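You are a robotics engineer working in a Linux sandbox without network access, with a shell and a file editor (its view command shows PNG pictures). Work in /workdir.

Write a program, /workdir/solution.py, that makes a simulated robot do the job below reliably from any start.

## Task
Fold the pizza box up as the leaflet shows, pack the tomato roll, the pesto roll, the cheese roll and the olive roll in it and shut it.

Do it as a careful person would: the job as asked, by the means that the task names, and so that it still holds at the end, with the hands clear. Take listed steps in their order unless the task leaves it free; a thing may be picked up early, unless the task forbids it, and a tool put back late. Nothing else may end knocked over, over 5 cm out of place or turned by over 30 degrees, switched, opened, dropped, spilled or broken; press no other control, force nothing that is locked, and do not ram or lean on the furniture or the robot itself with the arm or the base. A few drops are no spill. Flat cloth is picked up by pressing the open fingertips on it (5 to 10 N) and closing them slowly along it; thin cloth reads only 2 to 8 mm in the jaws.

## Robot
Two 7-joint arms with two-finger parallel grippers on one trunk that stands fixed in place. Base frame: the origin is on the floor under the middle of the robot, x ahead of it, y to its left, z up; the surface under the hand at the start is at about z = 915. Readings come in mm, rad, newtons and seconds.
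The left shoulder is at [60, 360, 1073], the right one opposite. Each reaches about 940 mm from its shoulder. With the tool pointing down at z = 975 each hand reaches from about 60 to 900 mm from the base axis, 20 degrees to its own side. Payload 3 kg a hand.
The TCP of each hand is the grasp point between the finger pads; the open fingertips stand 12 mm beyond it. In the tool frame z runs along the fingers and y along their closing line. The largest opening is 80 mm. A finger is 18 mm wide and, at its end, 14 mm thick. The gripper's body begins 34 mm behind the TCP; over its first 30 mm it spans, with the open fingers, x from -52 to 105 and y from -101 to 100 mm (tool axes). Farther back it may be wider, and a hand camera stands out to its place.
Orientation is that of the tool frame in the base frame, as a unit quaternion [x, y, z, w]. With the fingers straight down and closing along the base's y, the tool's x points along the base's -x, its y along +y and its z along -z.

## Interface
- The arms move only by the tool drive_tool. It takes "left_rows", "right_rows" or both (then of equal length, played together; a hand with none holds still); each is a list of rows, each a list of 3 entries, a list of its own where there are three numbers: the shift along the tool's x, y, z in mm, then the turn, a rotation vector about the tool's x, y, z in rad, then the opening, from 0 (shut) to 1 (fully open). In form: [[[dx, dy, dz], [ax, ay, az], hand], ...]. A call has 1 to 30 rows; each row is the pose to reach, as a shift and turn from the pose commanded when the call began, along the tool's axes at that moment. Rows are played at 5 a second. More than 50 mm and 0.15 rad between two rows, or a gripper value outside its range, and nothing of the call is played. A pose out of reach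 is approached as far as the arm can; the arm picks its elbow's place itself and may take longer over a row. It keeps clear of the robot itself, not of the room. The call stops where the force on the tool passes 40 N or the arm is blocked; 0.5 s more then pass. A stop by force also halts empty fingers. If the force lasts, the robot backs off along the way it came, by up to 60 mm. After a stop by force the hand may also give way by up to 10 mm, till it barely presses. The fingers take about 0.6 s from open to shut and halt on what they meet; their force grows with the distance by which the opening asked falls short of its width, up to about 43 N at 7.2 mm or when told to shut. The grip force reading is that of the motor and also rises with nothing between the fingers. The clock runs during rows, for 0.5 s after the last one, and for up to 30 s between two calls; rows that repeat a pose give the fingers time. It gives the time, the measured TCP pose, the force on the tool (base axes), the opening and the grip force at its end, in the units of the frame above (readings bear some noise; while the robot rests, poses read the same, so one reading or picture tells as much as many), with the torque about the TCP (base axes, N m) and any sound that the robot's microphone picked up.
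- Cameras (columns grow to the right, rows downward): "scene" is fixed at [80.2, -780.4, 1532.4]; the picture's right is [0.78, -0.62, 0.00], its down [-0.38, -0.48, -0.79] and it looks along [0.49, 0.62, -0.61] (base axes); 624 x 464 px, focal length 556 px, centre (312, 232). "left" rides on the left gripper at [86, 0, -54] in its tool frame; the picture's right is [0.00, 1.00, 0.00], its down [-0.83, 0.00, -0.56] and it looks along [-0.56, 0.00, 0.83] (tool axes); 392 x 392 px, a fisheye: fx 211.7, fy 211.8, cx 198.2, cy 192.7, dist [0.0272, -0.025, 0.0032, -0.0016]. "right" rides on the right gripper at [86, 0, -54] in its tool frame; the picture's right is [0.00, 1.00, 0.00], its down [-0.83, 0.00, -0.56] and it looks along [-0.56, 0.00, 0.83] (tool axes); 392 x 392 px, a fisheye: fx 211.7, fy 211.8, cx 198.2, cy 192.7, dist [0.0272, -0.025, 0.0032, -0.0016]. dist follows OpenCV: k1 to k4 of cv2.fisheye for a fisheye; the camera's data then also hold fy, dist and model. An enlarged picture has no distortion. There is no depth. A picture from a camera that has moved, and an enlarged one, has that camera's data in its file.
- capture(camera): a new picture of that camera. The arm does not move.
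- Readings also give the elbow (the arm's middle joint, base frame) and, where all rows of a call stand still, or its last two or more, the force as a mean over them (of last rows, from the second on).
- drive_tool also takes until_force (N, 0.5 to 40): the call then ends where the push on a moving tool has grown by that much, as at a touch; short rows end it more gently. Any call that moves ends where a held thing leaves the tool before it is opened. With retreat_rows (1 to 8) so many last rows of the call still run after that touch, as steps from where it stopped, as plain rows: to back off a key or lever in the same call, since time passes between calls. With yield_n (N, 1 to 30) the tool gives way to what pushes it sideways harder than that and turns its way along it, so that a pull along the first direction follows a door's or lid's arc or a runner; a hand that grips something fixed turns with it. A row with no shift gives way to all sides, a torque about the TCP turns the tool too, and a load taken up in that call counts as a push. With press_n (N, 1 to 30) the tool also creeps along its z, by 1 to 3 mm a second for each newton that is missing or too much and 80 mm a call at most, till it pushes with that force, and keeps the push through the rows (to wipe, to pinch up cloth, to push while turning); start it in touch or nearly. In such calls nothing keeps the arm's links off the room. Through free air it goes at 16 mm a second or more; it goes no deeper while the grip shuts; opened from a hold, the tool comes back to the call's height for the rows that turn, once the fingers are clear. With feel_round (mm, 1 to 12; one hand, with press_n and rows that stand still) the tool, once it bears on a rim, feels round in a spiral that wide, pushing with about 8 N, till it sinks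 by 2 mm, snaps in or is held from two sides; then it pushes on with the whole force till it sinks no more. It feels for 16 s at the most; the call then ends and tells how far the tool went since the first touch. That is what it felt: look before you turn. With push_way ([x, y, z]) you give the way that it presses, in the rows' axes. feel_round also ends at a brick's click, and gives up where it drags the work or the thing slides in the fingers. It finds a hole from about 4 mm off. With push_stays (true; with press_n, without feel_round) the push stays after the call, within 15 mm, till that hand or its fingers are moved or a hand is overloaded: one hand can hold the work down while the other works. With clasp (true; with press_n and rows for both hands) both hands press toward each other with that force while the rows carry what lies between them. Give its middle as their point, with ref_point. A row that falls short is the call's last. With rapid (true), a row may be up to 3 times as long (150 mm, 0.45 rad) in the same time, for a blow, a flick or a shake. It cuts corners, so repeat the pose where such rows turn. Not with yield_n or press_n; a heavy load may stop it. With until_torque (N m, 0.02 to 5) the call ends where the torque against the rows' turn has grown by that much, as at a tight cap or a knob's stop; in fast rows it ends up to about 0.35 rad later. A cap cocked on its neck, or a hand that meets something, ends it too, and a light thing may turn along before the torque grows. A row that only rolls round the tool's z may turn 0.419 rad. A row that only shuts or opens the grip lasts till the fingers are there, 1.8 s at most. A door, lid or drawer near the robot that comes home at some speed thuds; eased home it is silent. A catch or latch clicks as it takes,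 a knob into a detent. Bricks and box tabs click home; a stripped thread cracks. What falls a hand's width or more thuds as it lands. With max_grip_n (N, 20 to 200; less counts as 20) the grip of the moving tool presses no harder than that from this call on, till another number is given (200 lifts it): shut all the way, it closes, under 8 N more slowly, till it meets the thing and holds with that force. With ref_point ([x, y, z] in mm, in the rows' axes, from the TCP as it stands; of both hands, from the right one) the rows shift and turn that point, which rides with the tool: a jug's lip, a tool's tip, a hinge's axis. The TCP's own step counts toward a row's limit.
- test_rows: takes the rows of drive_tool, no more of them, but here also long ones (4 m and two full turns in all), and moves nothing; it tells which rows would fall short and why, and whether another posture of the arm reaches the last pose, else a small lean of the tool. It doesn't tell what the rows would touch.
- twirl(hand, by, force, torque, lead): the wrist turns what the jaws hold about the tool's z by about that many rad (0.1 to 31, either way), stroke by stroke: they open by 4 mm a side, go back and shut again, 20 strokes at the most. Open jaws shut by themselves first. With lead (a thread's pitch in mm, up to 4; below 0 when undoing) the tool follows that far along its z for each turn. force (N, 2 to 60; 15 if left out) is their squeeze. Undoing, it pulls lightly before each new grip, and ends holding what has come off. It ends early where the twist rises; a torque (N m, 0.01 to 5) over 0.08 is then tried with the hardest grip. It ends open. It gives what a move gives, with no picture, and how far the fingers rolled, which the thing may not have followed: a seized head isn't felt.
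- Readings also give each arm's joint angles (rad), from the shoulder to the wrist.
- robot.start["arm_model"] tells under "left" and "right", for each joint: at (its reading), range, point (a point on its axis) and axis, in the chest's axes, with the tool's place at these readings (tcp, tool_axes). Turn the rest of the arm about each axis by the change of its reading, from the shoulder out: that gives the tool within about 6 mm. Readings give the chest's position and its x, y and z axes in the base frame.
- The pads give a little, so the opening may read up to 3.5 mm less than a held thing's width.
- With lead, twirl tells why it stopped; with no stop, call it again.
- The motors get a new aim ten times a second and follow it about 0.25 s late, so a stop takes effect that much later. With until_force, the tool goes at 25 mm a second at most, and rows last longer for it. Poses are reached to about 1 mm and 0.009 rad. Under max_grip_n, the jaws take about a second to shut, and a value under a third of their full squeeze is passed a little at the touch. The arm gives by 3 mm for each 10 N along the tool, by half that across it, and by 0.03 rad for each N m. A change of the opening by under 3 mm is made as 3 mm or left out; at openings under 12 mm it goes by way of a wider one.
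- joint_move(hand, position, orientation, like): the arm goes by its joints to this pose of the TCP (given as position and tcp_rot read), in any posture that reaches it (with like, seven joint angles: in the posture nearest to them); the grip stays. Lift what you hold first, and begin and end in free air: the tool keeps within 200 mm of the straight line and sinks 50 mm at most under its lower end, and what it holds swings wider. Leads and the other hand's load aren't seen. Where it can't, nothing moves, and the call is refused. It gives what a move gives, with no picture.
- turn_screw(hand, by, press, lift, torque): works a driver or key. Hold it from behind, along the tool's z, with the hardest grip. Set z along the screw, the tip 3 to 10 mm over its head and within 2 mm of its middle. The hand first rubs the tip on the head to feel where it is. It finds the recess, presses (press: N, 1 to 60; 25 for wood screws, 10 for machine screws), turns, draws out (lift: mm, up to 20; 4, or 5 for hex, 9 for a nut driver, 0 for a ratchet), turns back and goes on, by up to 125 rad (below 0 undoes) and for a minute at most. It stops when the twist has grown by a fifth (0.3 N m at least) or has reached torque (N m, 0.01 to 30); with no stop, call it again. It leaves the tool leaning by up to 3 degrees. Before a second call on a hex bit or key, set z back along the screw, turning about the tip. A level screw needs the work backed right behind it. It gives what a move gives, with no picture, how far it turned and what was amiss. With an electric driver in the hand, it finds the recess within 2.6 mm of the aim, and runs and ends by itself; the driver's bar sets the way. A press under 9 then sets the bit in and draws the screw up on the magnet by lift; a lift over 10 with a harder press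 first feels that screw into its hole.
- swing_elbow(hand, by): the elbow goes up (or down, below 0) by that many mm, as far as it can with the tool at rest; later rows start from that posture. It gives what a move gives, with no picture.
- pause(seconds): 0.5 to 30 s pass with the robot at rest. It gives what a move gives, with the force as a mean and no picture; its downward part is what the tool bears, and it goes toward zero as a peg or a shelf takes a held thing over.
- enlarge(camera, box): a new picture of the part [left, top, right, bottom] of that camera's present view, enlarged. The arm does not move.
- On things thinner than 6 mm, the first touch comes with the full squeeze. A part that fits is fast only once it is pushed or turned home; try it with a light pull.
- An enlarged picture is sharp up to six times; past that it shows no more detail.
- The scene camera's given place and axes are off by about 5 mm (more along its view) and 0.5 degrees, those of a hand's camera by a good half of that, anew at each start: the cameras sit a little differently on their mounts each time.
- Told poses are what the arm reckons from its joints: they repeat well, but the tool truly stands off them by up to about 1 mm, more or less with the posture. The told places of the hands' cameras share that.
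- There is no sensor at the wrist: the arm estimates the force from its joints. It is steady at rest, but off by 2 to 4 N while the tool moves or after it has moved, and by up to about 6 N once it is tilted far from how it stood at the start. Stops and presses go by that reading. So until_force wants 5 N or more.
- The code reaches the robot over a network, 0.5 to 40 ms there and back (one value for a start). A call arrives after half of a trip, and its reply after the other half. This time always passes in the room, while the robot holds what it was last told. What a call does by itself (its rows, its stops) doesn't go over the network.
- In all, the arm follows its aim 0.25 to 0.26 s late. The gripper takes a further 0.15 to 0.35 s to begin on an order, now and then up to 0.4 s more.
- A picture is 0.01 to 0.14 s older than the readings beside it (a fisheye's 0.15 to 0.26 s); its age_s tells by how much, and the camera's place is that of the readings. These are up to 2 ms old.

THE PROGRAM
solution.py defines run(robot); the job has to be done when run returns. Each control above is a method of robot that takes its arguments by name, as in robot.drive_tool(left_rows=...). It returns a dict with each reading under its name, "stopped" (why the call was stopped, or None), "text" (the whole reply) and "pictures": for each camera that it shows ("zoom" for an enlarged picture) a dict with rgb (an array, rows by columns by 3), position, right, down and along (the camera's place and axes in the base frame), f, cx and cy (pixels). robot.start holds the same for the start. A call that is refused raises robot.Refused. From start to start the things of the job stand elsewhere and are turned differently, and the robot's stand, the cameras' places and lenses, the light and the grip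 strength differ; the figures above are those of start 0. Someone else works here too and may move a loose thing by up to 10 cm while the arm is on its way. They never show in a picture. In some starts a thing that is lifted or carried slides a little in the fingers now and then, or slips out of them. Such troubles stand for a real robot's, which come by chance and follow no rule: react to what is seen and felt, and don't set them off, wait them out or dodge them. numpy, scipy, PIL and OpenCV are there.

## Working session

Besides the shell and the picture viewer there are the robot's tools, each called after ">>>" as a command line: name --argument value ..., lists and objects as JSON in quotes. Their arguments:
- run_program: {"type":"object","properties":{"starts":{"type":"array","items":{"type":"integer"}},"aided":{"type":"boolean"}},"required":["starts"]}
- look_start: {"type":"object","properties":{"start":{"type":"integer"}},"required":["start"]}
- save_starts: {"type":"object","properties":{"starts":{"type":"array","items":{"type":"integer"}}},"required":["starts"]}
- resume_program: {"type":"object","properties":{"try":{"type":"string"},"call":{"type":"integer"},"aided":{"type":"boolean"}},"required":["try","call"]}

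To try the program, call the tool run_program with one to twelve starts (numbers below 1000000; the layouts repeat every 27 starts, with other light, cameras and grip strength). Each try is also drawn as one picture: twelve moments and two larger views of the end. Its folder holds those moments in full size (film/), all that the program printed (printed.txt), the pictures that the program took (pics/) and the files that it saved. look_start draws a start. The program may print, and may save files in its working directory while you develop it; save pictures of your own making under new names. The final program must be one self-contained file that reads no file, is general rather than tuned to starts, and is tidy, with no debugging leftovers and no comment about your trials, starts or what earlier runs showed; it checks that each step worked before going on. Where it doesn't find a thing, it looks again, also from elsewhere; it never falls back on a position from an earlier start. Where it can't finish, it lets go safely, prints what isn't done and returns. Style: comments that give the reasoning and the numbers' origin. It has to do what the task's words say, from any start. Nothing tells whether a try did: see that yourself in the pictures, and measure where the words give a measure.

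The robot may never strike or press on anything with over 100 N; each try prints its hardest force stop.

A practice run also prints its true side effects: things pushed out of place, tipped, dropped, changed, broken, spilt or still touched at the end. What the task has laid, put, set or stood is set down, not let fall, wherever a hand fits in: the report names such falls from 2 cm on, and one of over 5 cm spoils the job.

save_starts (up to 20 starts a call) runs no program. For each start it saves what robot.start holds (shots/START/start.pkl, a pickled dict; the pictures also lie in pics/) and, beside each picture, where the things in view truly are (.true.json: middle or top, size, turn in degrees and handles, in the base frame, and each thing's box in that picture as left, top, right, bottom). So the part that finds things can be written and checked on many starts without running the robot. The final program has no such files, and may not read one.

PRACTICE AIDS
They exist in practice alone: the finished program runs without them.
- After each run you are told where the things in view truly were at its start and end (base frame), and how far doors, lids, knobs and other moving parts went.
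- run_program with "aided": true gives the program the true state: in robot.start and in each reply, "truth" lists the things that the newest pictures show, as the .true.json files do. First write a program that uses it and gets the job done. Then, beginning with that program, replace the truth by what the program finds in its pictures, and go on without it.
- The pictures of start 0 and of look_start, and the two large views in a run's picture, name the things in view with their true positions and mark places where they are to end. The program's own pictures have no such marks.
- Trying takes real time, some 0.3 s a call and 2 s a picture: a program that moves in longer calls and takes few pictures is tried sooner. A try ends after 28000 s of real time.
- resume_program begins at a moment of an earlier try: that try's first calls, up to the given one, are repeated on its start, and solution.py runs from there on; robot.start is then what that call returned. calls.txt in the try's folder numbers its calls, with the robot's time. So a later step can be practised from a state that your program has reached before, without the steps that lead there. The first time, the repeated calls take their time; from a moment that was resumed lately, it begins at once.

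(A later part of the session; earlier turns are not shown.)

View /workdir/runs/077_start9/film.png

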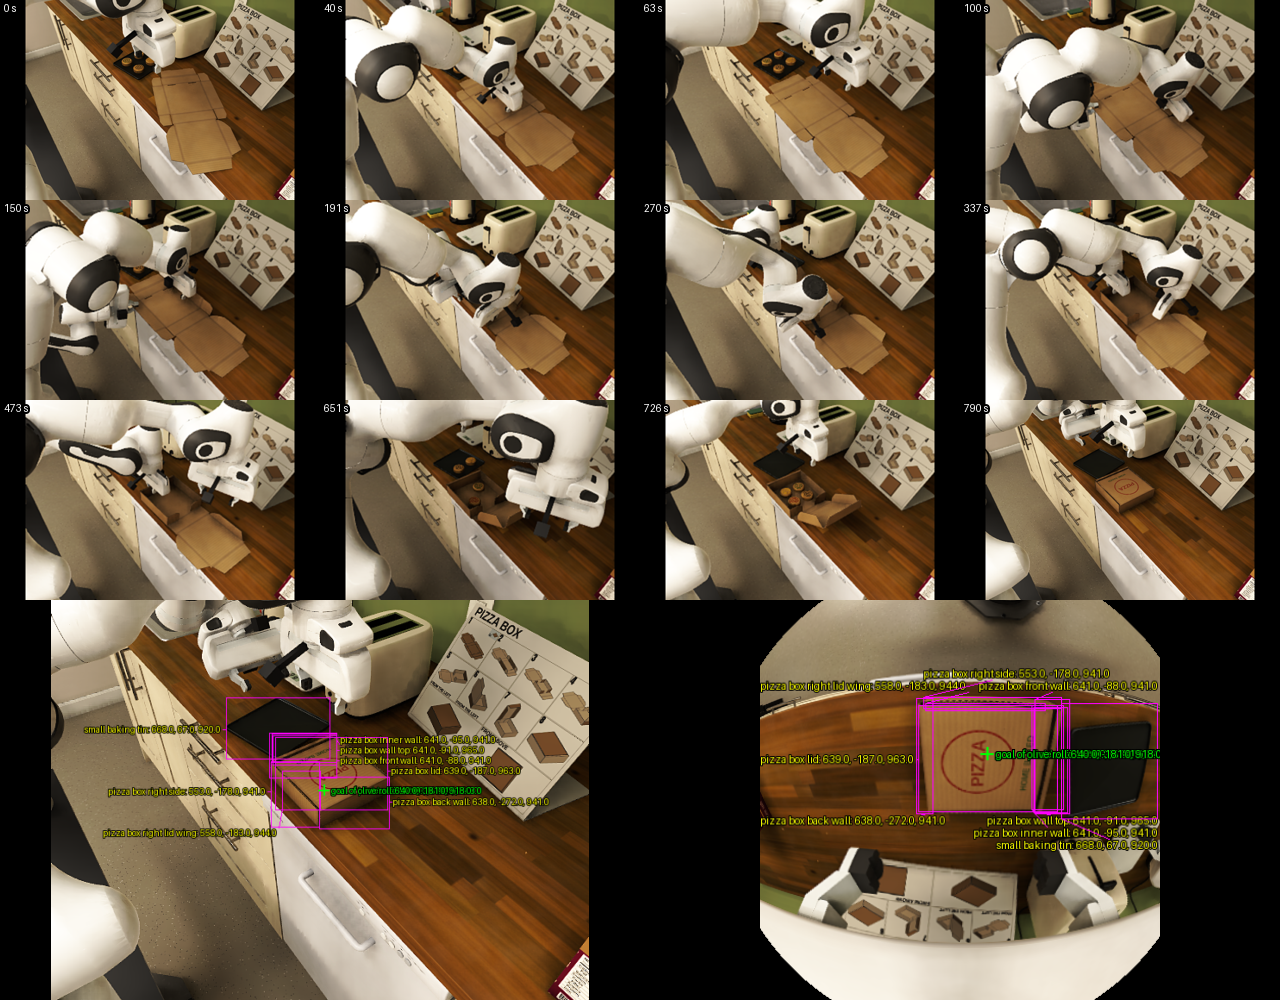

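```bash
cd /workdir && cat src/a_model.py src/b_vision.py src/c_things.py
```

```text
"""Fold a pizza box up from its flat blank, pack four rolls in it and shut it.

Folded card springs back to a little over half of the angle it was bent to, so every
panel is bent well past its final angle.  One hand holds the box while the other folds.

All poses are written in the box's frame, in mm and degrees: the origin is on the counter
under the middle of the base, u points to the side nearer the robot, v points to the lid
(the robot's right) and z points up.  The hand cameras tell where that frame is.
"""
from contextlib import suppress
from functools import cached_property, partial
from typing import NamedTuple

import cv2
import numpy as np
from scipy.optimize import least_squares, linear_sum_assignment
from scipy.spatial.transform import Rotation


class Trouble(Exception):
    """A step has not worked; the text tells what was seen or felt."""


# ------------------------------------------------------------------------------ geometry

TABLE = 915.0    # height of the counter, from the task
X, Y, Z = np.eye(3)


def turn(axis, degrees):
    return Rotation.from_rotvec(np.radians(degrees) * np.asarray(axis, float)).as_matrix()


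def ray(degrees):
    """Unit vector of a plane, at an angle to its first axis."""
    return np.array([np.cos(np.radians(degrees)), np.sin(np.radians(degrees))])


def unit(vectors):
    return vectors / np.maximum(np.linalg.norm(vectors, axis=-1, keepdims=True), 1e-9)


def wrap(degrees):
    return (degrees + 180) % 360 - 180


def span(first, last, step):
    """Even steps of at most `step` from first to last, both included."""
    return np.linspace(first, last, int(np.ceil(abs(last - first) / step - 1e-9)) + 1)


class Frame(NamedTuple):
    """A place and a heading on the counter, in the robot's base frame."""
    x: float
    y: float
    yaw: float

    @property
    def axes(self):
        return turn(Z, self.yaw)

    def to_room(self, points):
        return np.asarray(points, float) @ self.axes.T + [self.x, self.y, TABLE]

    def from_room(self, points):
        return (np.asarray(points, float) - [self.x, self.y, TABLE]) @ self.axes

    def moved(self, u, v, yaw=0.0):
        return Frame(*self.to_room([u, v, 0])[:2], self.yaw + yaw)


# ------------------------------------------------------------------------------- the box
# Sizes are those of the die-cut blank, measured in rectified pictures to about 0.5 mm.

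MID = 1.5        # half the card's thickness: the creases hinge at this height
SIDE = 86.5      # u of the side creases
END = 91.5       # v of the back crease, -v of the front crease
EAR = 88.0       # v of the ears' creases
WALL = 48.0      # from crease to crease up the front and back walls
WALL_TOP = 7.0   # the strip between the front wall and the inner wall
INNER = 47.5     # the inner wall, with its tabs
LID = 173.0      # from the lid's crease to the flap's
WING = 81.5      # u of the wings' creases
FLAP = 39.0      # depth of the flap and the wings
LID_ROOT = END + WALL
LID_END = LID_ROOT + LID
NEAR, FAR, BACK, FRONT = 1, -1, 1, -1    # signs of u and v


def cut_panels():
    """name: (parent, way out from the crease, the crease's distance that way, outline)."""
    def strip(*half):
        return [*half, *[(-u, v) for u, v in half[::-1]]]

    top, inner, foot = -LID_ROOT - np.cumsum([0, WALL_TOP, INNER])
    panels = {
        "base": (None, X, 0, strip((SIDE, -END), (SIDE, END))),
        "front": ("base", -Y, END, strip((87, -END), (87, top))),
        "top": ("front", -Y, -top, strip((84, top), (84, inner))),
        "inner": ("top", -Y, -inner, strip((82.5, inner), (80, foot + 2.5), (64, foot + 2.5),
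                                           (61, foot), (32, foot), (29, foot + 2.5))),
        "back": ("base", Y, END, strip((86, END), (86, LID_ROOT))),
        "lid": ("back", Y, LID_ROOT, strip((WING, LID_ROOT), (WING, LID_END))),
        "flap": ("lid", Y, LID_END, strip((77, LID_END), (65, LID_END + FLAP))),
    }
    wing = [(145, 0), (147, 9), (153, 17), (162, 24), (175, 32), (190, 39), (290, 39), (305, 0)]
    for s in NEAR, FAR:
        side = [(SIDE, -EAR), (134, -EAR), (134, EAR), (SIDE, EAR)]
        panels["side", s] = ("base", s * X, SIDE, [(s * u, v) for u, v in side])
        panels["wing", s] = ("lid", s * X, WING, [(s * (WING + h), v) for v, h in wing])
        for t, end in (BACK, 142), (FRONT, 146):
            ear = [(89, EAR), (89, end), (122.5, end), (132.5, end - 20), (132.5, EAR)]
            panels["ear", s, t] = (("side", s), t * Y, EAR, [(s * u, t * v) for u, v in ear])
    return panels


PANELS = cut_panels()


def rim_of(outline, pitch=6.0):
    """Points round an outline in the card's middle plane, with the outline's direction."""
    corners = np.c_[outline, np.full(len(outline), MID)]
    points, along = [], []
    for a, b in zip(corners, np.roll(corners, -1, 0)):
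        count = max(1, round(np.linalg.norm(b - a) / pitch))
        points += [a + (b - a) * (i + 0.5) / count for i in range(count)]
        along += [unit(b - a)] * count
    return np.array(points), np.array(along)


RIMS = {name: rim_of(panel[3]) for name, panel in PANELS.items()}


def folded(angles):
    """Turn and shift that take each panel from the flat blank to these crease angles."""
    places = {None: (np.eye(3), np.zeros(3))}
    for name, (parent, out, distance, _) in PANELS.items():
        axes, shift = places[parent]
        fold, hinge = turn(np.cross(out, Z), angles.get(name, 0)), out * distance + MID * Z
        places[name] = (axes @ fold, shift + axes @ (hinge - fold @ hinge))
    del places[None]
    return places


def rim_points(angles):
    """All rim points of the folded box, the rims' directions and the panels' normals."""
    parts = [(RIMS[name][0] @ axes.T + shift, RIMS[name][1] @ axes.T,
              np.tile(axes[:, 2], (len(RIMS[name][0]), 1)))
             for name, (axes, shift) in folded(angles).items()]
    return [np.vstack(column) for column in zip(*parts)]


# -------------------------------------------------------------------------------- vision
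# Hue is (log G/R, log B/G), counted from that of the gripper's white body, which is in every
# hand picture.  It hardly changes with the light: card reads (-0.3, -0.52) and the wooden counter
# (-0.5, -1.05).  Only in deep shade, where card is lit by other card, its hue is deeper.

CARD_HUE, SHADE_HUE, HUE_SPREAD = (-0.30, -0.52), (-0.10, -0.18), (0.14, 0.16)
MOUNT_ERROR = np.array([3, 3, 5, 0.3, 0.3, 0.3])    # mm and degrees, from the task


class Camera(NamedTuple):
    white: np.ndarray    # the colour that it gives the gripper's body in the start's free light
    mount: np.ndarray    # shift and turn by which it sits off its told place, in its own axes

    @classmethod
    def of(cls, picture):
        return cls(np.median(picture["rgb"][365:385, 170:230].reshape(-1, 3), axis=0), np.zeros(6))


class View:
    """A picture of a hand camera."""

    def __init__(self, picture, camera):
        self.lens, (self.white, self.mount) = picture, camera
        self.rgb = picture["rgb"].astype(np.float32)
        self.told_axes = np.column_stack([picture[k] for k in ("right", "down", "along")])

    def place(self, mount=None):
        mount = self.mount if mount is None else mount
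        return (self.lens["position"] + self.told_axes @ mount[:3],
                self.told_axes @ turn(mount[3:], 1))

    def project(self, points, mount=None):
        position, axes = self.place(mount)
        seen = (points - position) @ axes
        off_axis = np.minimum(np.arctan2(np.hypot(seen[..., 0], seen[..., 1]), seen[..., 2]), 1.6)
        radius = off_axis * np.polyval([*self.lens["dist"][::-1], 1], off_axis ** 2)
        return (unit(seen[..., :2]) * radius[..., None] * [self.lens["f"], self.lens["fy"]]
                + [self.lens["cx"], self.lens["cy"]])

    def shows(self, pixels):
        """Whether pixels are inside the lens's circle, and above or between the open fingers."""
        x, y = pixels[..., 0], pixels[..., 1]
        inside = np.hypot(x - self.lens["cx"], y - self.lens["cy"]) < 212
        lowest = np.where(np.abs(x - self.lens["cx"]) < 48, 280, 243)
        return inside & (x > 6) & (x < 385) & (y > 6) & (y < lowest)

    def colour(self, pixels):
        grid = pixels.reshape(len(pixels), -1, 2).astype(np.float32)
        return cv2.remap(self.rgb, grid, None, cv2.INTER_LINEAR).reshape(*pixels.shape[:-1], 3)

    def hue(self, rgb):
        return np.diff(np.log(rgb + 2) - np.log(self.white + 2), axis=-1)

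    def cardness(self, rgb):
        shade = np.interp(rgb[..., :1] / self.white[0], [0.2, 0.35], [1, 0])
        off = (self.hue(rgb) - CARD_HUE - shade * SHADE_HUE) / HUE_SPREAD
        return np.exp(-0.5 * (off ** 2).sum(-1))

    @cached_property
    def evidence(self):
        """For each pixel, 1 for card, -1 for anything else and 0 where it is hidden."""
        pixels = np.stack(np.meshgrid(*map(np.arange, self.rgb.shape[1::-1])), -1)
        card = self.cardness(cv2.blur(self.rgb, (3, 3)))
        return np.minimum(card / 0.35 - 1, 1) * self.shows(pixels)

    def cover(self, frame, angles):
        """How many more pixels of card than of anything else the box would cover."""
        shape = self.project(frame.to_room(rim_points(angles)[0]))
        return (self.evidence * shadow_of(shape, self.evidence.shape)).sum()

    def from_above(self, frame, us, vs, z):
        """The level plane at height z, resampled on a grid: colours, and where it is seen."""
        grid = np.stack([*np.meshgrid(us, vs, indexing="ij"), np.full((len(us), len(vs)), z)], -1)
        pixels = self.project(frame.to_room(grid))
        return self.colour(pixels), self.shows(pixels)


def shadow_of(pixels, shape):
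    """Mask of what the box covers, from its rim points' pixels."""
    mask = np.zeros(shape, np.uint8)
    ends = np.cumsum([len(rim[0]) for rim in RIMS.values()])[:-1]
    for outline in np.split(np.round(pixels * 8).astype(np.int32), ends):
        cv2.fillPoly(mask, [outline], 1, shift=3)
    return mask


class Contour:
    """The box's outer contour as a view should show it, matched to the edges it does show."""

    def __init__(self, view, frame, angles, search):
        points, along, normal = rim_points(angles)
        pixels = view.project(frame.to_room(points))
        tangent = unit(view.project(frame.to_room(points + along)) - pixels)
        out = tangent[:, ::-1] * [1, -1]
        mask = shadow_of(pixels, view.rgb.shape[:2])

        def covered(where):
            x, y = np.clip(np.round(where).astype(int), 0, len(mask) - 1).T
            return mask[y, x].astype(int)

        outward = covered(pixels - 3 * out) - covered(pixels + 3 * out)
        self.index = np.flatnonzero((outward != 0) & view.shows(pixels))
        self.view, self.out = view, (out * outward[:, None])[self.index]
        # Of the card's two faces, the one that stands farther out makes the contour.
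        bulge = (view.project(frame.to_room(points + normal)) - pixels)[self.index]
        self.face = MID * np.sign((bulge * self.out).sum(1))[:, None]
        self.edge = self.pixels(frame, points, normal)
        self.clear = np.zeros(len(self.index), bool)
        if len(self.index):
            self.match(tangent[self.index], search)

    def pixels(self, frame, points, normal, mount=None):
        on_face = points[self.index] + self.face * normal[self.index]
        return self.view.project(frame.to_room(on_face), mount)

    def match(self, tangent, search):
        """Across the contour, take the steepest change that has card inside and none outside."""
        steps = np.arange(-search - 3, search + 3.1, 0.5)
        lines = self.edge[:, None] + steps[:, None] * self.out[:, None]
        rgb = np.mean([self.view.colour(lines + k * tangent[:, None]) for k in span(-2, 2, 1)], 0)
        card = self.view.cardness((rgb[:, :-2] + rgb[:, 1:-1] + rgb[:, 2:]) / 3)
        contrast = np.clip(card[:, :-10] - card[:, 10:], 0, 1)
        slope = np.linalg.norm(np.sqrt(rgb[:, 7:-5]) - np.sqrt(rgb[:, 5:-7]), axis=-1)
        score = contrast * slope
        best = np.clip(score.argmax(1), 1, score.shape[1] - 2)
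        rows = np.arange(len(best))[:, None]
        near = best[:, None] + [-1, 0, 1]
        weight = score[rows, near] ** 2 + 1e-9
        self.edge = self.edge + self.out * ((steps[6:-6][near] * weight).sum(1)
                                            / weight.sum(1))[:, None]
        self.clear = contrast[rows[:, 0], best] > 0.3

    def misses(self, frame, points, normal, mount=None):
        """Pixels by which the model stands off the clear edges."""
        off = self.pixels(frame, points, normal, mount) - self.edge
        return (off * self.out).sum(1)[self.clear]


class Fit(NamedTuple):
    frame: Frame
    angles: dict
    mount: np.ndarray
    share: float    # how much of the expected contour was found in its place
    doubt: float    # mm by which the base's corners might be off, for a pixel of noise


def fit_box(views, frame, angles, free=(), calibrate=False, searches=(12, 6, 3, 3)):
    """Fit the box's place to its contour in some views of one camera; with it the angles of
    the `free` creases, and the camera's mount if the views allow to `calibrate`.  Edges are
    sought so many pixels either side of the contour, round by round."""
    def unpack(p):
        bent = {**angles, **dict(zip(free, p[3:]))}
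        return Frame(*p[:3]), bent, p[-6:] if calibrate else views[0].mount

    def misses(p, contours):
        place, bent, mount = unpack(p)
        points, _, normal = rim_points(bent)
        return np.concatenate([c.misses(place, points, normal, mount) for c in contours])

    def cost(p, contours):
        return np.r_[misses(p, contours), (p - start) / leeway]

    # The leeway only keeps what the views don't show from drifting.
    start = np.r_[frame, [angles.get(name, 0) for name in free], np.zeros(6 * calibrate)]
    leeway = np.r_[20, 20, 10, np.full(len(free), 4), MOUNT_ERROR[:6 * calibrate]]
    p = start
    for search in searches:
        place, bent, mount = unpack(p)
        contours = [Contour(View(v.lens, (v.white, mount)), place, bent, search) for v in views]
        result = least_squares(cost, p, args=(contours,), loss="cauchy", f_scale=search / 4,
                               bounds=(start - 5 * leeway, start + 5 * leeway),
                               x_scale=leeway, max_nfev=8)
        p = result.x
    found = np.sum(np.abs(misses(p, contours)) < 1.5)
    spread = np.diag(np.linalg.inv(result.jac.T @ result.jac + np.diag(leeway ** -2.0)))
    doubt = np.sqrt(spread[:3] @ [1, 1, np.radians(END) ** 2])
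    return Fit(*unpack(p), found / max(1, sum(len(c.index) for c in contours)), doubt)


def match_box(view, frame, angles, unsure):
    """The best fit from a guess.  A wide search for edges makes up for a poor guess, but can be
    led off by shadows, so a narrow one is tried too.  The `unsure` creases are tried as expected,
    at the angles that `unsure` gives for a failed fold, and as gauged.  Till the camera is
    calibrated, its mount is fitted as well."""
    def fitted(frame, shape):
        return max((fit_box([view], frame, shape, unsure, not view.mount.any(), searches)
                    for searches in ((4, 3, 3), (12, 6, 3, 3))), key=lambda fit: fit.share)

    def merit(fit):    # two angles may put a panel's edge on one line; its ends then differ
        gain = view.cover(fit.frame, fit.angles) - view.cover(expected.frame, expected.angles)
        return fit.share + 0.1 * np.tanh(gain / 250)

    expected = fitted(frame, angles)
    if not unsure:
        return expected
    fit = max(expected, fitted(frame, {**angles, **unsure}), key=merit)
    gauged = dict(fit.angles)
    for name in [*unsure] * min(2, len(unsure)):    # one panel may hide another
        gauged[name] = gauge_crease(view, fit.frame, gauged, name)
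    return max(fit, fitted(fit.frame, gauged), key=merit)


def search_box(view, frame, angles, reach, yaws):
    """Coarse place of the box within `reach` of a guess: where its shape, laid on the counter
    as this view would see it, has card just inside its border and none just outside."""
    cell, half = 4.0, 400
    grid = np.arange(-half - reach, half + reach + 1, cell)
    rgb, seen = view.from_above(frame, grid, grid, 2 * MID)
    card = cv2.medianBlur(view.cardness(rgb).astype(np.float32), 3)
    evidence = ((card - 0.4) * seen).astype(np.float32)
    eye = frame.from_room(view.place()[0])
    best = (-np.inf, frame)
    for yaw in yaws:
        points = rim_points(angles)[0] @ turn(Z, yaw).T
        flat = eye + (points - eye) * ((eye[2] - 2 * MID) / np.maximum(eye[2] - points[:, 2:], 20))
        size = int(2 * half / cell) + 1
        mask = shadow_of((flat[:, 1::-1] + half) / cell, (size, size)).astype(np.float32)
        score = cv2.matchTemplate(evidence, mask - cv2.blur(mask, (11, 11)), cv2.TM_CCORR)
        _, peak, _, (column, row) = cv2.minMaxLoc(score)
        if peak > best[0]:
            best = (peak, frame.moved(row * cell - reach, column * cell - reach, yaw))
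    return best[1]


def gauge_crease(view, frame, angles, name):
    """The angle of one crease at which the box's shape covers the most card and the least else.
    Of angles that do about equally well, as when the panel stands in front of other card, it is
    the one nearest to that expected."""
    candidates = span(0, 117, 3)
    scores = np.array([view.cover(frame, {**angles, name: angle}) for angle in candidates])
    return min(candidates[scores > scores.max() - 40], key=lambda a: abs(a - angles[name]))


def gauge_ear(view, frame, angles, name):
    """An ear is seen edge on, and in front of other card.  What shows its angle is the line along
    which the flutes in its cut upper edge come and go, every 6 mm."""
    _, s, t = name
    grey = np.log(view.rgb[..., 1] + 10)
    edge = np.array([[s * 132.5, t * v, MID] for v in span(94, 121, 1)])

    def ripple(angle):
        axes, shift = folded({**angles, name: angle})[name]
        pixels = view.project(frame.to_room(edge @ axes.T + shift))
        line = cv2.remap(grey, pixels[None].astype(np.float32), None, cv2.INTER_LINEAR)[0]
        return np.median(np.abs(line[6:] + line[:-6] - 2 * line[3:-3]))

    return max(span(-8, 104, 2), key=ripple)
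def find_counter(view, around):
    """The counter's front edge near a place, as a frame on it whose u points out over the
    drop; None unless it shows along 25 cm.  Wood has little blue; floor and doors are grey."""
    cell, best = 2.0, (125, None)
    us, vs = np.arange(-150, 420, cell), np.arange(-450, 450, cell)
    for yaw in span(172, 188, 0.5):
        line = Frame(around.x, around.y, yaw)
        rgb, seen = view.from_above(line, us, vs, 0.0)
        grey = np.clip((view.hue(rgb)[..., 1] + 0.8) / 0.5, 0, 1)
        rise = ((grey[4:] - grey[:-4]) * (seen[4:] & seen[:-4])).sum(1)
        rise = np.convolve(rise, [0.25, 0.5, 0.25], "same")
        if rise.max() > best[0]:
            best = (rise.max(), line.moved(us[rise.argmax() + 2], 0))
    return best[1]


def free_run(view, counter, start, way):
    """How far along the counter's edge, from v = start, the 23 cm behind that edge are bare
    wood: the v of the first thing in the way, or of the end of what the view shows."""
    vs = start + way * np.arange(0, 260, 4.0)
    rgb, seen = view.from_above(counter, np.arange(-230, -14, 4.0), vs, 0.0)
    foreign = (view.hue(cv2.blur(rgb, (3, 3)))[..., 1] > -0.42) & seen
    blocked = cv2.erode(foreign.astype(np.uint8), np.ones((3, 3))).any(0) | (seen.mean(0) < 0.5)
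    return vs[blocked.argmax() if blocked.any() else -1] - 4 * way


# Hue of each roll's top, filling and dough together, in the order that the task lists them.
FILLINGS = {"tomato": (-0.55, -0.80), "pesto": (-0.30, -0.88),
            "cheese": (-0.37, -1.15), "olive": (-0.39, -0.77)}
ROLL = 26.0    # a roll's radius; it is 20 mm high


class Roll(NamedTuple):
    spot: np.ndarray
    hue: np.ndarray


def find_rolls(view, frame, around, reach):
    """The rolls within `reach` of a spot (u, v), the plainest first.  Dough has nearly the colour
    of the wood, so a roll is told by its filling: a spiral of 7.7 mm pitch.  Its correlation with
    the picture's fine pattern is about 0.6 on a roll and at most 0.3 anywhere else."""
    grid = np.arange(-reach - 17, reach + 18.0)
    rgb, seen = view.from_above(frame.moved(*around), grid, grid, 23.5)    # the tops' height
    yellow = np.log(np.maximum(rgb @ np.float32([1, 1, -1]), 0) + 20)    # shows the cheese best
    pattern = cv2.GaussianBlur(yellow, (0, 0), 1.3) - cv2.GaussianBlur(yellow, (0, 0), 2)
    x, y = np.mgrid[-17:18, -17:18]
    disc, phase = np.hypot(x, y) < 17, 2 * np.pi * np.hypot(x, y) / 7.7 - np.arctan2(y, x)

    def mean(image, weight=1):
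        return cv2.filter2D(np.float32(image), -1, np.float32(weight * disc / disc.sum()))

    match = np.hypot(mean(pattern, np.cos(phase)), mean(pattern, np.sin(phase)))
    hue, rolls = view.hue(mean(rgb)), []
    odd = np.min([np.linalg.norm(hue - known, axis=-1) for known in FILLINGS.values()], axis=0)
    match *= (odd < 0.25) * (mean(seen) > 0.99) / np.sqrt(np.abs(mean(pattern ** 2)) + 1e-5)
    while match.max() > 0.36:
        i, j = np.unravel_index(match.argmax(), match.shape)
        rolls.append(Roll(np.add(around, [grid[i], grid[j]]), hue[i, j]))
        match[np.hypot(*np.meshgrid(grid - grid[i], grid - grid[j], indexing="ij")) < 44] = 0
    return rolls
```

```bash
cd /workdir && cat src/d_arms.py src/e_poses.py
```

```text
# ---------------------------------------------------------------------------------- arms

BEYOND = 12.0    # the fingertips end this far beyond the TCP
FINGER = 15.0    # a fingertip's thickness, pad and backing
HALF = 9.0       # half a fingertip's width
OPEN = 80.0
SHOULDERS = {"left": np.array([60, 360, 1073]), "right": np.array([60, -360, 1073])}
CAMERA = np.array([86, 0, -54 - BEYOND])    # from the fingertips, in the tool's axes
# The wrist's centre lies 207 mm behind the TCP and 88 mm off the tool's axis (arm model).  The
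# elbow is straight when it is 717 mm from the shoulder and folded shut at 200 mm.
STRETCH = (228, 700)
# The robot's words for two stops: at a touch, and where jaws that held something close further.
TOUCHED, GAVE_WAY = "as much as was asked", "held thing left the tool"
SHORT = "hand can't reach its pose"


class Pose(NamedTuple):
    """A hand's pose: the point between its fingertips' ends, its axes and its opening in mm."""
    tip: np.ndarray
    axes: np.ndarray
    gap: float

    def shifted(self, u=0.0, v=0.0, z=0.0):
        return self._replace(tip=np.add(self.tip, [u, v, z]))

    def opened(self, gap):
        return self._replace(gap=gap)

    def turned(self, axis, degrees, about):
        rotation = turn(axis, degrees)
        return Pose(about + rotation @ np.subtract(self.tip, about), rotation @ self.axes, self.gap)


def down(heading=0.0):
    """Fingers straight down.  At heading 0 they close along v, with the camera on the u side."""
    return turn(Z, heading) @ np.diag([1.0, -1.0, -1.0])


def stretch(hand, frame, pose):
    """Distance from the shoulder to the wrist's centre."""
    along = frame.axes @ pose.axes[:, 2]
    to_shoulder = SHOULDERS[hand] - frame.to_room(pose.tip) + (207 + BEYOND) * along
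    axial = to_shoulder @ along
    return np.hypot(axial, np.linalg.norm(to_shoulder - axial * along) - 88)


def strain(hand, frame, poses):
    """By how many mm the worst of these poses is too far from the shoulder, or too near."""
    reaches = [stretch(hand, frame, pose) for pose in poses]
    return max([0] + [max(STRETCH[0] - reach, reach - STRETCH[1]) for reach in reaches])


class Arms:
    """Plays lists of poses, given in some frame, as the relative rows that drive_tool takes."""

    def __init__(self, robot):
        self.robot, self.reading = robot, robot.start
        self.aim = {hand: self.measured(hand, min(OPEN, self.width(hand))) for hand in SHOULDERS}
        self.clicks = 0    # how many the microphone has picked up

    def width(self, hand):
        return self.reading[hand + "_gripper_width"]

    def holds(self, hand):
        """Whether the fingers bear on something.  Empty, the grip force reads 0.1 N; in a light
        grip it scatters by 0.5 N, so it is read four times."""
        forces = [self.robot.pause(seconds=0.5)[hand + "_grip_force"] for _ in range(4)]
        return np.mean(forces) > 0.3

    def measured(self, hand, gap):
        axes = Rotation.from_quat(self.reading[hand + "_tcp_rot"]).as_matrix()
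        return Pose(self.reading[hand + "_position"] + BEYOND * axes[:, 2], axes, gap)

    def lag(self, hand):
        return self.measured(hand, 0).tip - self.aim[hand].tip

    def settle(self, hand):
        """A press shifts the robot's own aim; with the hand at rest in free air that shows."""
        if np.linalg.norm(self.lag(hand)) > 2:    # poses are reached to about 1 mm
            self.aim[hand] = self.aim[hand].shifted(*self.lag(hand))

    def pose(self, hand, frame):
        tip, axes, gap = self.aim[hand]
        return Pose(frame.from_room(tip), frame.axes.T @ axes, gap)

    def path(self, hand, frame, poses, step, swing):
        """Poses in the room, at most `step` mm and `swing` rad apart."""
        path = [self.aim[hand]]
        for pose in poses:
            start, end = path[-1], Pose(frame.to_room(pose.tip), frame.axes @ pose.axes, pose.gap)
            rotation = Rotation.from_matrix(start.axes.T @ end.axes).as_rotvec()
            rows = max(np.linalg.norm(end.tip - start.tip) / step, np.linalg.norm(rotation) / swing)
            for part in span(0, 1, 1 / max(1, rows))[1:]:
                axes = start.axes @ Rotation.from_rotvec(part * rotation).as_matrix()
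                path.append(Pose(start.tip + part * (end.tip - start.tip), axes, end.gap))
        return path[1:]

    def row(self, hand, pose):
        tip, axes, _ = self.aim[hand]
        shift = pose.tip - tip - BEYOND * (pose.axes[:, 2] - axes[:, 2])
        return [(axes.T @ shift).tolist(),
                Rotation.from_matrix(axes.T @ pose.axes).as_rotvec().tolist(),
                float(np.clip(pose.gap / OPEN, 0, 1))]

    def raise_elbow(self, hand):
        """Behind a level hand the arm tends to swing its elbow back, where the trunk then blocks
        it.  Once it is on top, it stays there."""
        self.reading = self.robot.swing_elbow(hand=hand, by=400)

    def falls_short(self, hand):
        """A pose just out of reach will do: the card and the arm give by as much."""
        skew = Rotation.from_matrix(self.aim[hand].axes.T @ self.measured(hand, 0).axes)
        return np.linalg.norm(self.lag(hand)) > 6 or skew.magnitude() > 0.06

    def move(self, frame, step=40, swing=0.13, hold=0, may_stop=None, **orders):
        """Take the `left` and `right` hands through their poses, then rest for `hold` rows.
        Other orders go to drive_tool.  Returns whether it stopped for the reason `may_stop`;
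        any other stop is trouble."""
        paths = {hand: self.path(hand, frame, orders.pop(hand), step, swing)
                 for hand in SHOULDERS if hand in orders}
        length = max(map(len, paths.values())) + hold
        for first in range(0, length, 30):
            rows = range(first, min(first + 30, length))
            parts = {hand: [path[min(i, len(path) - 1)] for i in rows]
                     for hand, path in paths.items()}
            self.reading = self.robot.drive_tool(
                **{hand + "_rows": [self.row(hand, pose) for pose in part]
                   for hand, part in parts.items()}, **orders)
            self.aim.update({hand: part[-1] for hand, part in parts.items()})
            self.clicks += self.reading["text"].count("click")
            stop = self.reading["stopped"]
            for hand in parts:
                if not stop and f"{hand} hand out of reach" in self.reading["text"]:
                    stop = self.falls_short(hand) and f"the {hand} {SHORT}"
                    self.aim[hand] = self.measured(hand, self.aim[hand].gap)
            if stop:
                self.aim = {hand: self.measured(hand, aim.gap) for hand, aim in self.aim.items()}
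                if may_stop and may_stop in stop:
                    return True
                raise Trouble(stop)
        return False
# ----------------------------------------------------------------------- poses at the box

NEAR_CREASE = np.array([SIDE, 0, MID])
FAR_CREASE = np.array([-SIDE, 0, MID])
FRONT_CREASE = np.array([0, -END, MID])
BACK_CREASE = np.array([0, END, MID])
BALANCE = 60.0    # v of the flat blank's centre of weight


def side_grip(hand, angle, v, slant, gap, depth=24):
    """The near side, which stands at `angle`, held by its faces `depth` mm from its crease.
    The slant, in the side's own plane, keeps the wrist away from the other hand."""
    u, z = NEAR_CREASE[::2] + depth * ray(angle)
    heading = -90 if hand == "left" else 90
    return Pose([u, v, z], turn(Y, 90 - angle) @ turn(X, slant) @ down(heading), gap)


def lifted(grip, angle, side_angle):
    """A grip on the flat near side, with the base raised about the far crease."""
    return grip.turned(-Y, side_angle - angle, NEAR_CREASE).turned(-Y, angle, FAR_CREASE)


def far_side_push(angle):
    """Shut fingers behind the far side, from upright on at its face.  Before that they lift its
    edge by friction, for which they bear on it by 3 mm while it is low."""
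    out, z = NEAR_CREASE[::2] + (47.5 if angle < 90 else 36) * ray(angle) + MID * ray(angle - 90)
    bearing = np.interp(angle, [26, 60], [3, 0])
    return Pose([bearing - out - HALF, -15, max(2.5, z - 11 * (angle < 90))], down(180), 0)


def ear_axes(s, t, angle):
    """The outer face's normal and the direction of an ear on an upright side."""
    cos, sin = ray(angle)
    return np.array([s * cos, t * sin, 0]), np.array([-s * sin, t * cos, 0])


def far_ear_push(t, angle, side_angle, off=0):
    """One pad of the open hand on a far ear, low down: pushed high up, the ear would lever the
    side over and jam its own corner on the floor.  The hand turns with it up to 90 degrees."""
    height, heading = 8 + 7 * ray(min(angle, 90))[1], min(angle, 90)
    normal, along = ear_axes(FAR, t, angle)
    root = np.array([-SIDE - height / np.tan(np.radians(side_angle)), t * EAR, height])
    pad = root + 36 * along + (MID + HALF * ray(angle - heading)[1] + off) * normal
    closing = ear_axes(FAR, t, heading)[0]
    lean = turn(np.cross(Z, closing), 9 * (1 - heading / 90))
    return Pose(pad - OPEN / 2 * lean @ closing, lean @ down(90 - t * heading), OPEN)


def near_ear_push(t, angle, side_angle, off=0):
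    """The same for a near ear, by the shut fingers' edge, which leaves the other hand room."""
    heading = min(angle, 100)
    normal, along = ear_axes(NEAR, t, angle)
    root = np.array([SIDE + 30 / np.tan(np.radians(side_angle)), t * EAR,
                     12 + 7 * ray(min(angle, 90))[1]])
    tip = root + 38 * along + (MID + ray(angle - heading) @ [HALF, 18] + off) * normal
    return Pose(tip, down(t * heading) @ turn(Y, -9), 0)


def frontward(angle):
    """(v, z) direction of a panel that has been folded up from the front by `angle`."""
    return ray(angle) * [-1, 1]


def inner_wall_point(bend, distance):
    """(v, z) on the inner wall's outer face, with the front wall upright and the two creases
    above it bent by `bend` together."""
    return (FRONT_CREASE[1:] + WALL * frontward(90) + WALL_TOP * frontward(90 + bend / 2)
            + distance * frontward(90 + bend) + MID * frontward(bend))


FRONT_U = 30.0    # the left hand works the front wall this far off its middle, to spare reach


def front_finger(point, gap, behind):
    """The left hand upright, with the point `behind` the pad of its lid-side finger at (v, z)."""
    return Pose([FRONT_U, point[0] - gap / 2 - behind, point[1]], down(), gap)


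def front_raise(angle):
    """That finger behind the end of the flat inner wall.  Steered by its end, the front wall
    can't overshoot and sweep the ears in."""
    v, z = FRONT_CREASE[1:] + (WALL + WALL_TOP + INNER) * frontward(angle) - [MID, 11]
    return front_finger((v, max(z, 28)), 50, FINGER)


def front_bend(bend):
    return front_finger(inner_wall_point(bend, 37 + max(0, bend - 60) / 3), 50, FINGER)


def front_pinch(bend):
    """As the inner wall goes down, the other finger comes up to the front wall."""
    v, z = inner_wall_point(bend, np.interp(bend, [90, 120, 154], [32, 35, 47]))
    return front_finger((v, z), v + END + 2 + max(0, 120 - bend) / 5, 0)


def front_hook(angle, lean=0, gap=OPEN):
    """That other finger behind the front wall's top; a lean lifts the lid-side one."""
    corner = FRONT_CREASE[1:] + WALL * frontward(angle) - [MID, 9]
    return Pose(np.r_[FRONT_U, corner + gap / 2 * ray(lean)], turn(X, lean) @ down(), gap)


def front_grip(gap, z=20):
    """Astride the finished front wall, which is 9 mm thick."""
    return Pose([FRONT_U, -88.5, z], down(), gap)


def hook(out, crease, inner, outer):
    """The open hand astride a crease of the lid that lies `crease` mm along the way `out`.
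    `inner` is where the back corner of one fingertip is, on the lid, and `outer` where the pad's
    corner of the other is, both as (out from the crease, z).  The pads stand proud of the
    fingers, so that the outer one's upper ledge can take an edge along."""
    inner, outer = np.array(inner, float), np.array(outer, float)
    across = unit(outer - inner)
    gap = np.linalg.norm(outer - inner) - FINGER
    distance, z = outer - across * gap / 2
    middle, heading = (240 * Y, -90) if out[0] else (0 * Y, 0)    # of a wing's straight part
    roll = turn(np.cross(out, Z), np.degrees(np.arctan2(across[1], across[0])))
    return Pose(middle + out * (crease + distance) + z * Z, roll @ down(heading), min(OPEN, gap))


def hook_on(name, inner, outer):
    return hook(*PANELS[name][1:3], inner, outer)


def hook_stroke(name, part):
    """The hook on its way from under a flat panel (part 0) to where that is at 156 degrees (6)."""
    outer = [(25, 4), (16.5, 10), (6.5, 16), (-3.5, 22), (-13.5, 24), (-21.5, 20), (-25.5, 16)]
    return hook_on(name, (-67.5, 4), [np.interp(part, range(7), c) for c in zip(*outer)])


def hook_approach(name, angle):
    """The hook's way down, on which its inner finger takes the lid along from that angle."""
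    end = hook_on(name, (-47, 42), (43, 8))
    radius = np.linalg.norm((end.tip - BACK_CREASE)[1:])
    way = [Pose(np.r_[end.tip[0], BACK_CREASE[1:] + radius * ray(a + 8)],
                turn(X, min(15, a / 2)) @ end.axes, OPEN) for a in span(angle, 15, 10)]
    return [way[0].shifted(z=45), *way, end]


def hook_reach(name, angle):
    way = hook_approach(name, angle)
    return [way[0], way[-1], hook_stroke(name, 0), hook_stroke(name, 5)]


def lid_end_hook(angle):
    """The outer pad's ledge under the flap's end, with the back wall and lid raised by `angle`."""
    across = ray(np.interp(angle, [0, 20, 45, 97], [-19, 0, 0, -42]))
    edge = (BACK_CREASE[1:] + np.interp(angle, [45, 97], [248, 240]) * ray(angle)
            + MID * ray(angle - 90))
    outer = edge - np.interp(angle, [55, 80], [18, 0]) * across[::-1] * [-1, 1]
    return hook(Y, 0, outer - (OPEN + FINGER) * across, outer)


def edges_on(point, lean):
    """Both open fingertips side by side, with their lid-side edges (for a lean to the front)
    or their front edges (for a negative one) at (v, z)."""
    return Pose(np.r_[0, point] - np.sign(lean) * HALF * np.r_[0, ray(lean)],
                turn(X, lean) @ down(90), OPEN)


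def behind_lid(angle):
    """Fingertips behind the lid's end, where it rises at `angle` in line with the back wall."""
    return edges_on(BACK_CREASE[1:] + (WALL + LID) * ray(angle) + MID * ray(angle - 90)
                    - 18 * ray(max(angle, 60)), -30)


def on_lid(wall_angle, slope, distance):
    """(v, z) on the lid's outer face; `slope` is 0 for a shut lid and 90 for an upright one."""
    return (BACK_CREASE[1:] + WALL * ray(wall_angle) + distance * frontward(slope)
            + MID * frontward(slope + 90))


def in_file(point, lean=30, behind=0):
    """The open fingers one behind the other, leaning back, with the point `behind` the front
    finger's pad at (v, z)."""
    return Pose(np.r_[0, point + (OPEN / 2 + behind) * ray(-lean)], turn(X, -lean) @ down(), OPEN)


def lid_pinch(slope):
    """The front finger on the lid, with the other's pad behind the back wall."""
    return in_file(np.array([END + MID, 32.4]) + OPEN * frontward(13 + slope), 13 + slope)


def front_stop():
    """The left fingertips against the front wall, so that the box can't slide off."""
    return edges_on((-END - MID, 46), 60)


def ear_pinch(s, u, v, gap, z=12):
    """The fingers astride a back ear and its side, leaning away from the other wrist."""
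    return Pose([s * u, v, z], down(90 - 17.5 * s) @ turn(Y, -10), gap)


# A roll on each of these leaves 14 mm to the next and 25 mm to the walls: room for fingers
# that stand on the box's diagonal.
PLACES = 33.0 * np.array([(FAR, BACK), (NEAR, BACK), (FAR, FRONT), (NEAR, FRONT)])
ROLL_OPEN, ROLL_HEIGHT = 66, 12    # the fingertips are then 2 mm above the tin's rim


def over_roll(spot, heading=0, lean=0):
    """The fingers astride a roll, leaning to the camera's side."""
    height = ROLL_HEIGHT + (HALF - 3) * ray(lean)[1]    # the fingertips have 3 mm chamfers
    return Pose(np.r_[spot, height], down(heading) @ turn(Y, -lean), ROLL_OPEN)


def over_place(place):
    return over_roll(place, -45 * np.sign(place[0] * place[1])).shifted(z=-1)


def finger_room(spot, heading, others):
    """mm from the open fingers astride a roll to the nearest other roll or wall of the box."""
    points = np.array([spot + s * (ROLL_OPEN / 2 + depth) * ray(heading + 90) + side * ray(heading)
                       for s in (1, -1) for depth in span(0, FINGER, 5) for side in (-HALF, HALF)])
    to_walls = np.abs(np.abs(points).max(1) - SIDE - 1.5) - 4.5
    return min([to_walls.min()] + [np.linalg.norm(points - o, axis=1).min() - ROLL for o in others])


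def is_packed(spot):
    """Whether a roll lies within the walls and leaves the other three places free."""
    return np.all(np.abs(spot) >= ROLL) and np.all(np.abs(spot) < SIDE - ROLL + 8)
```

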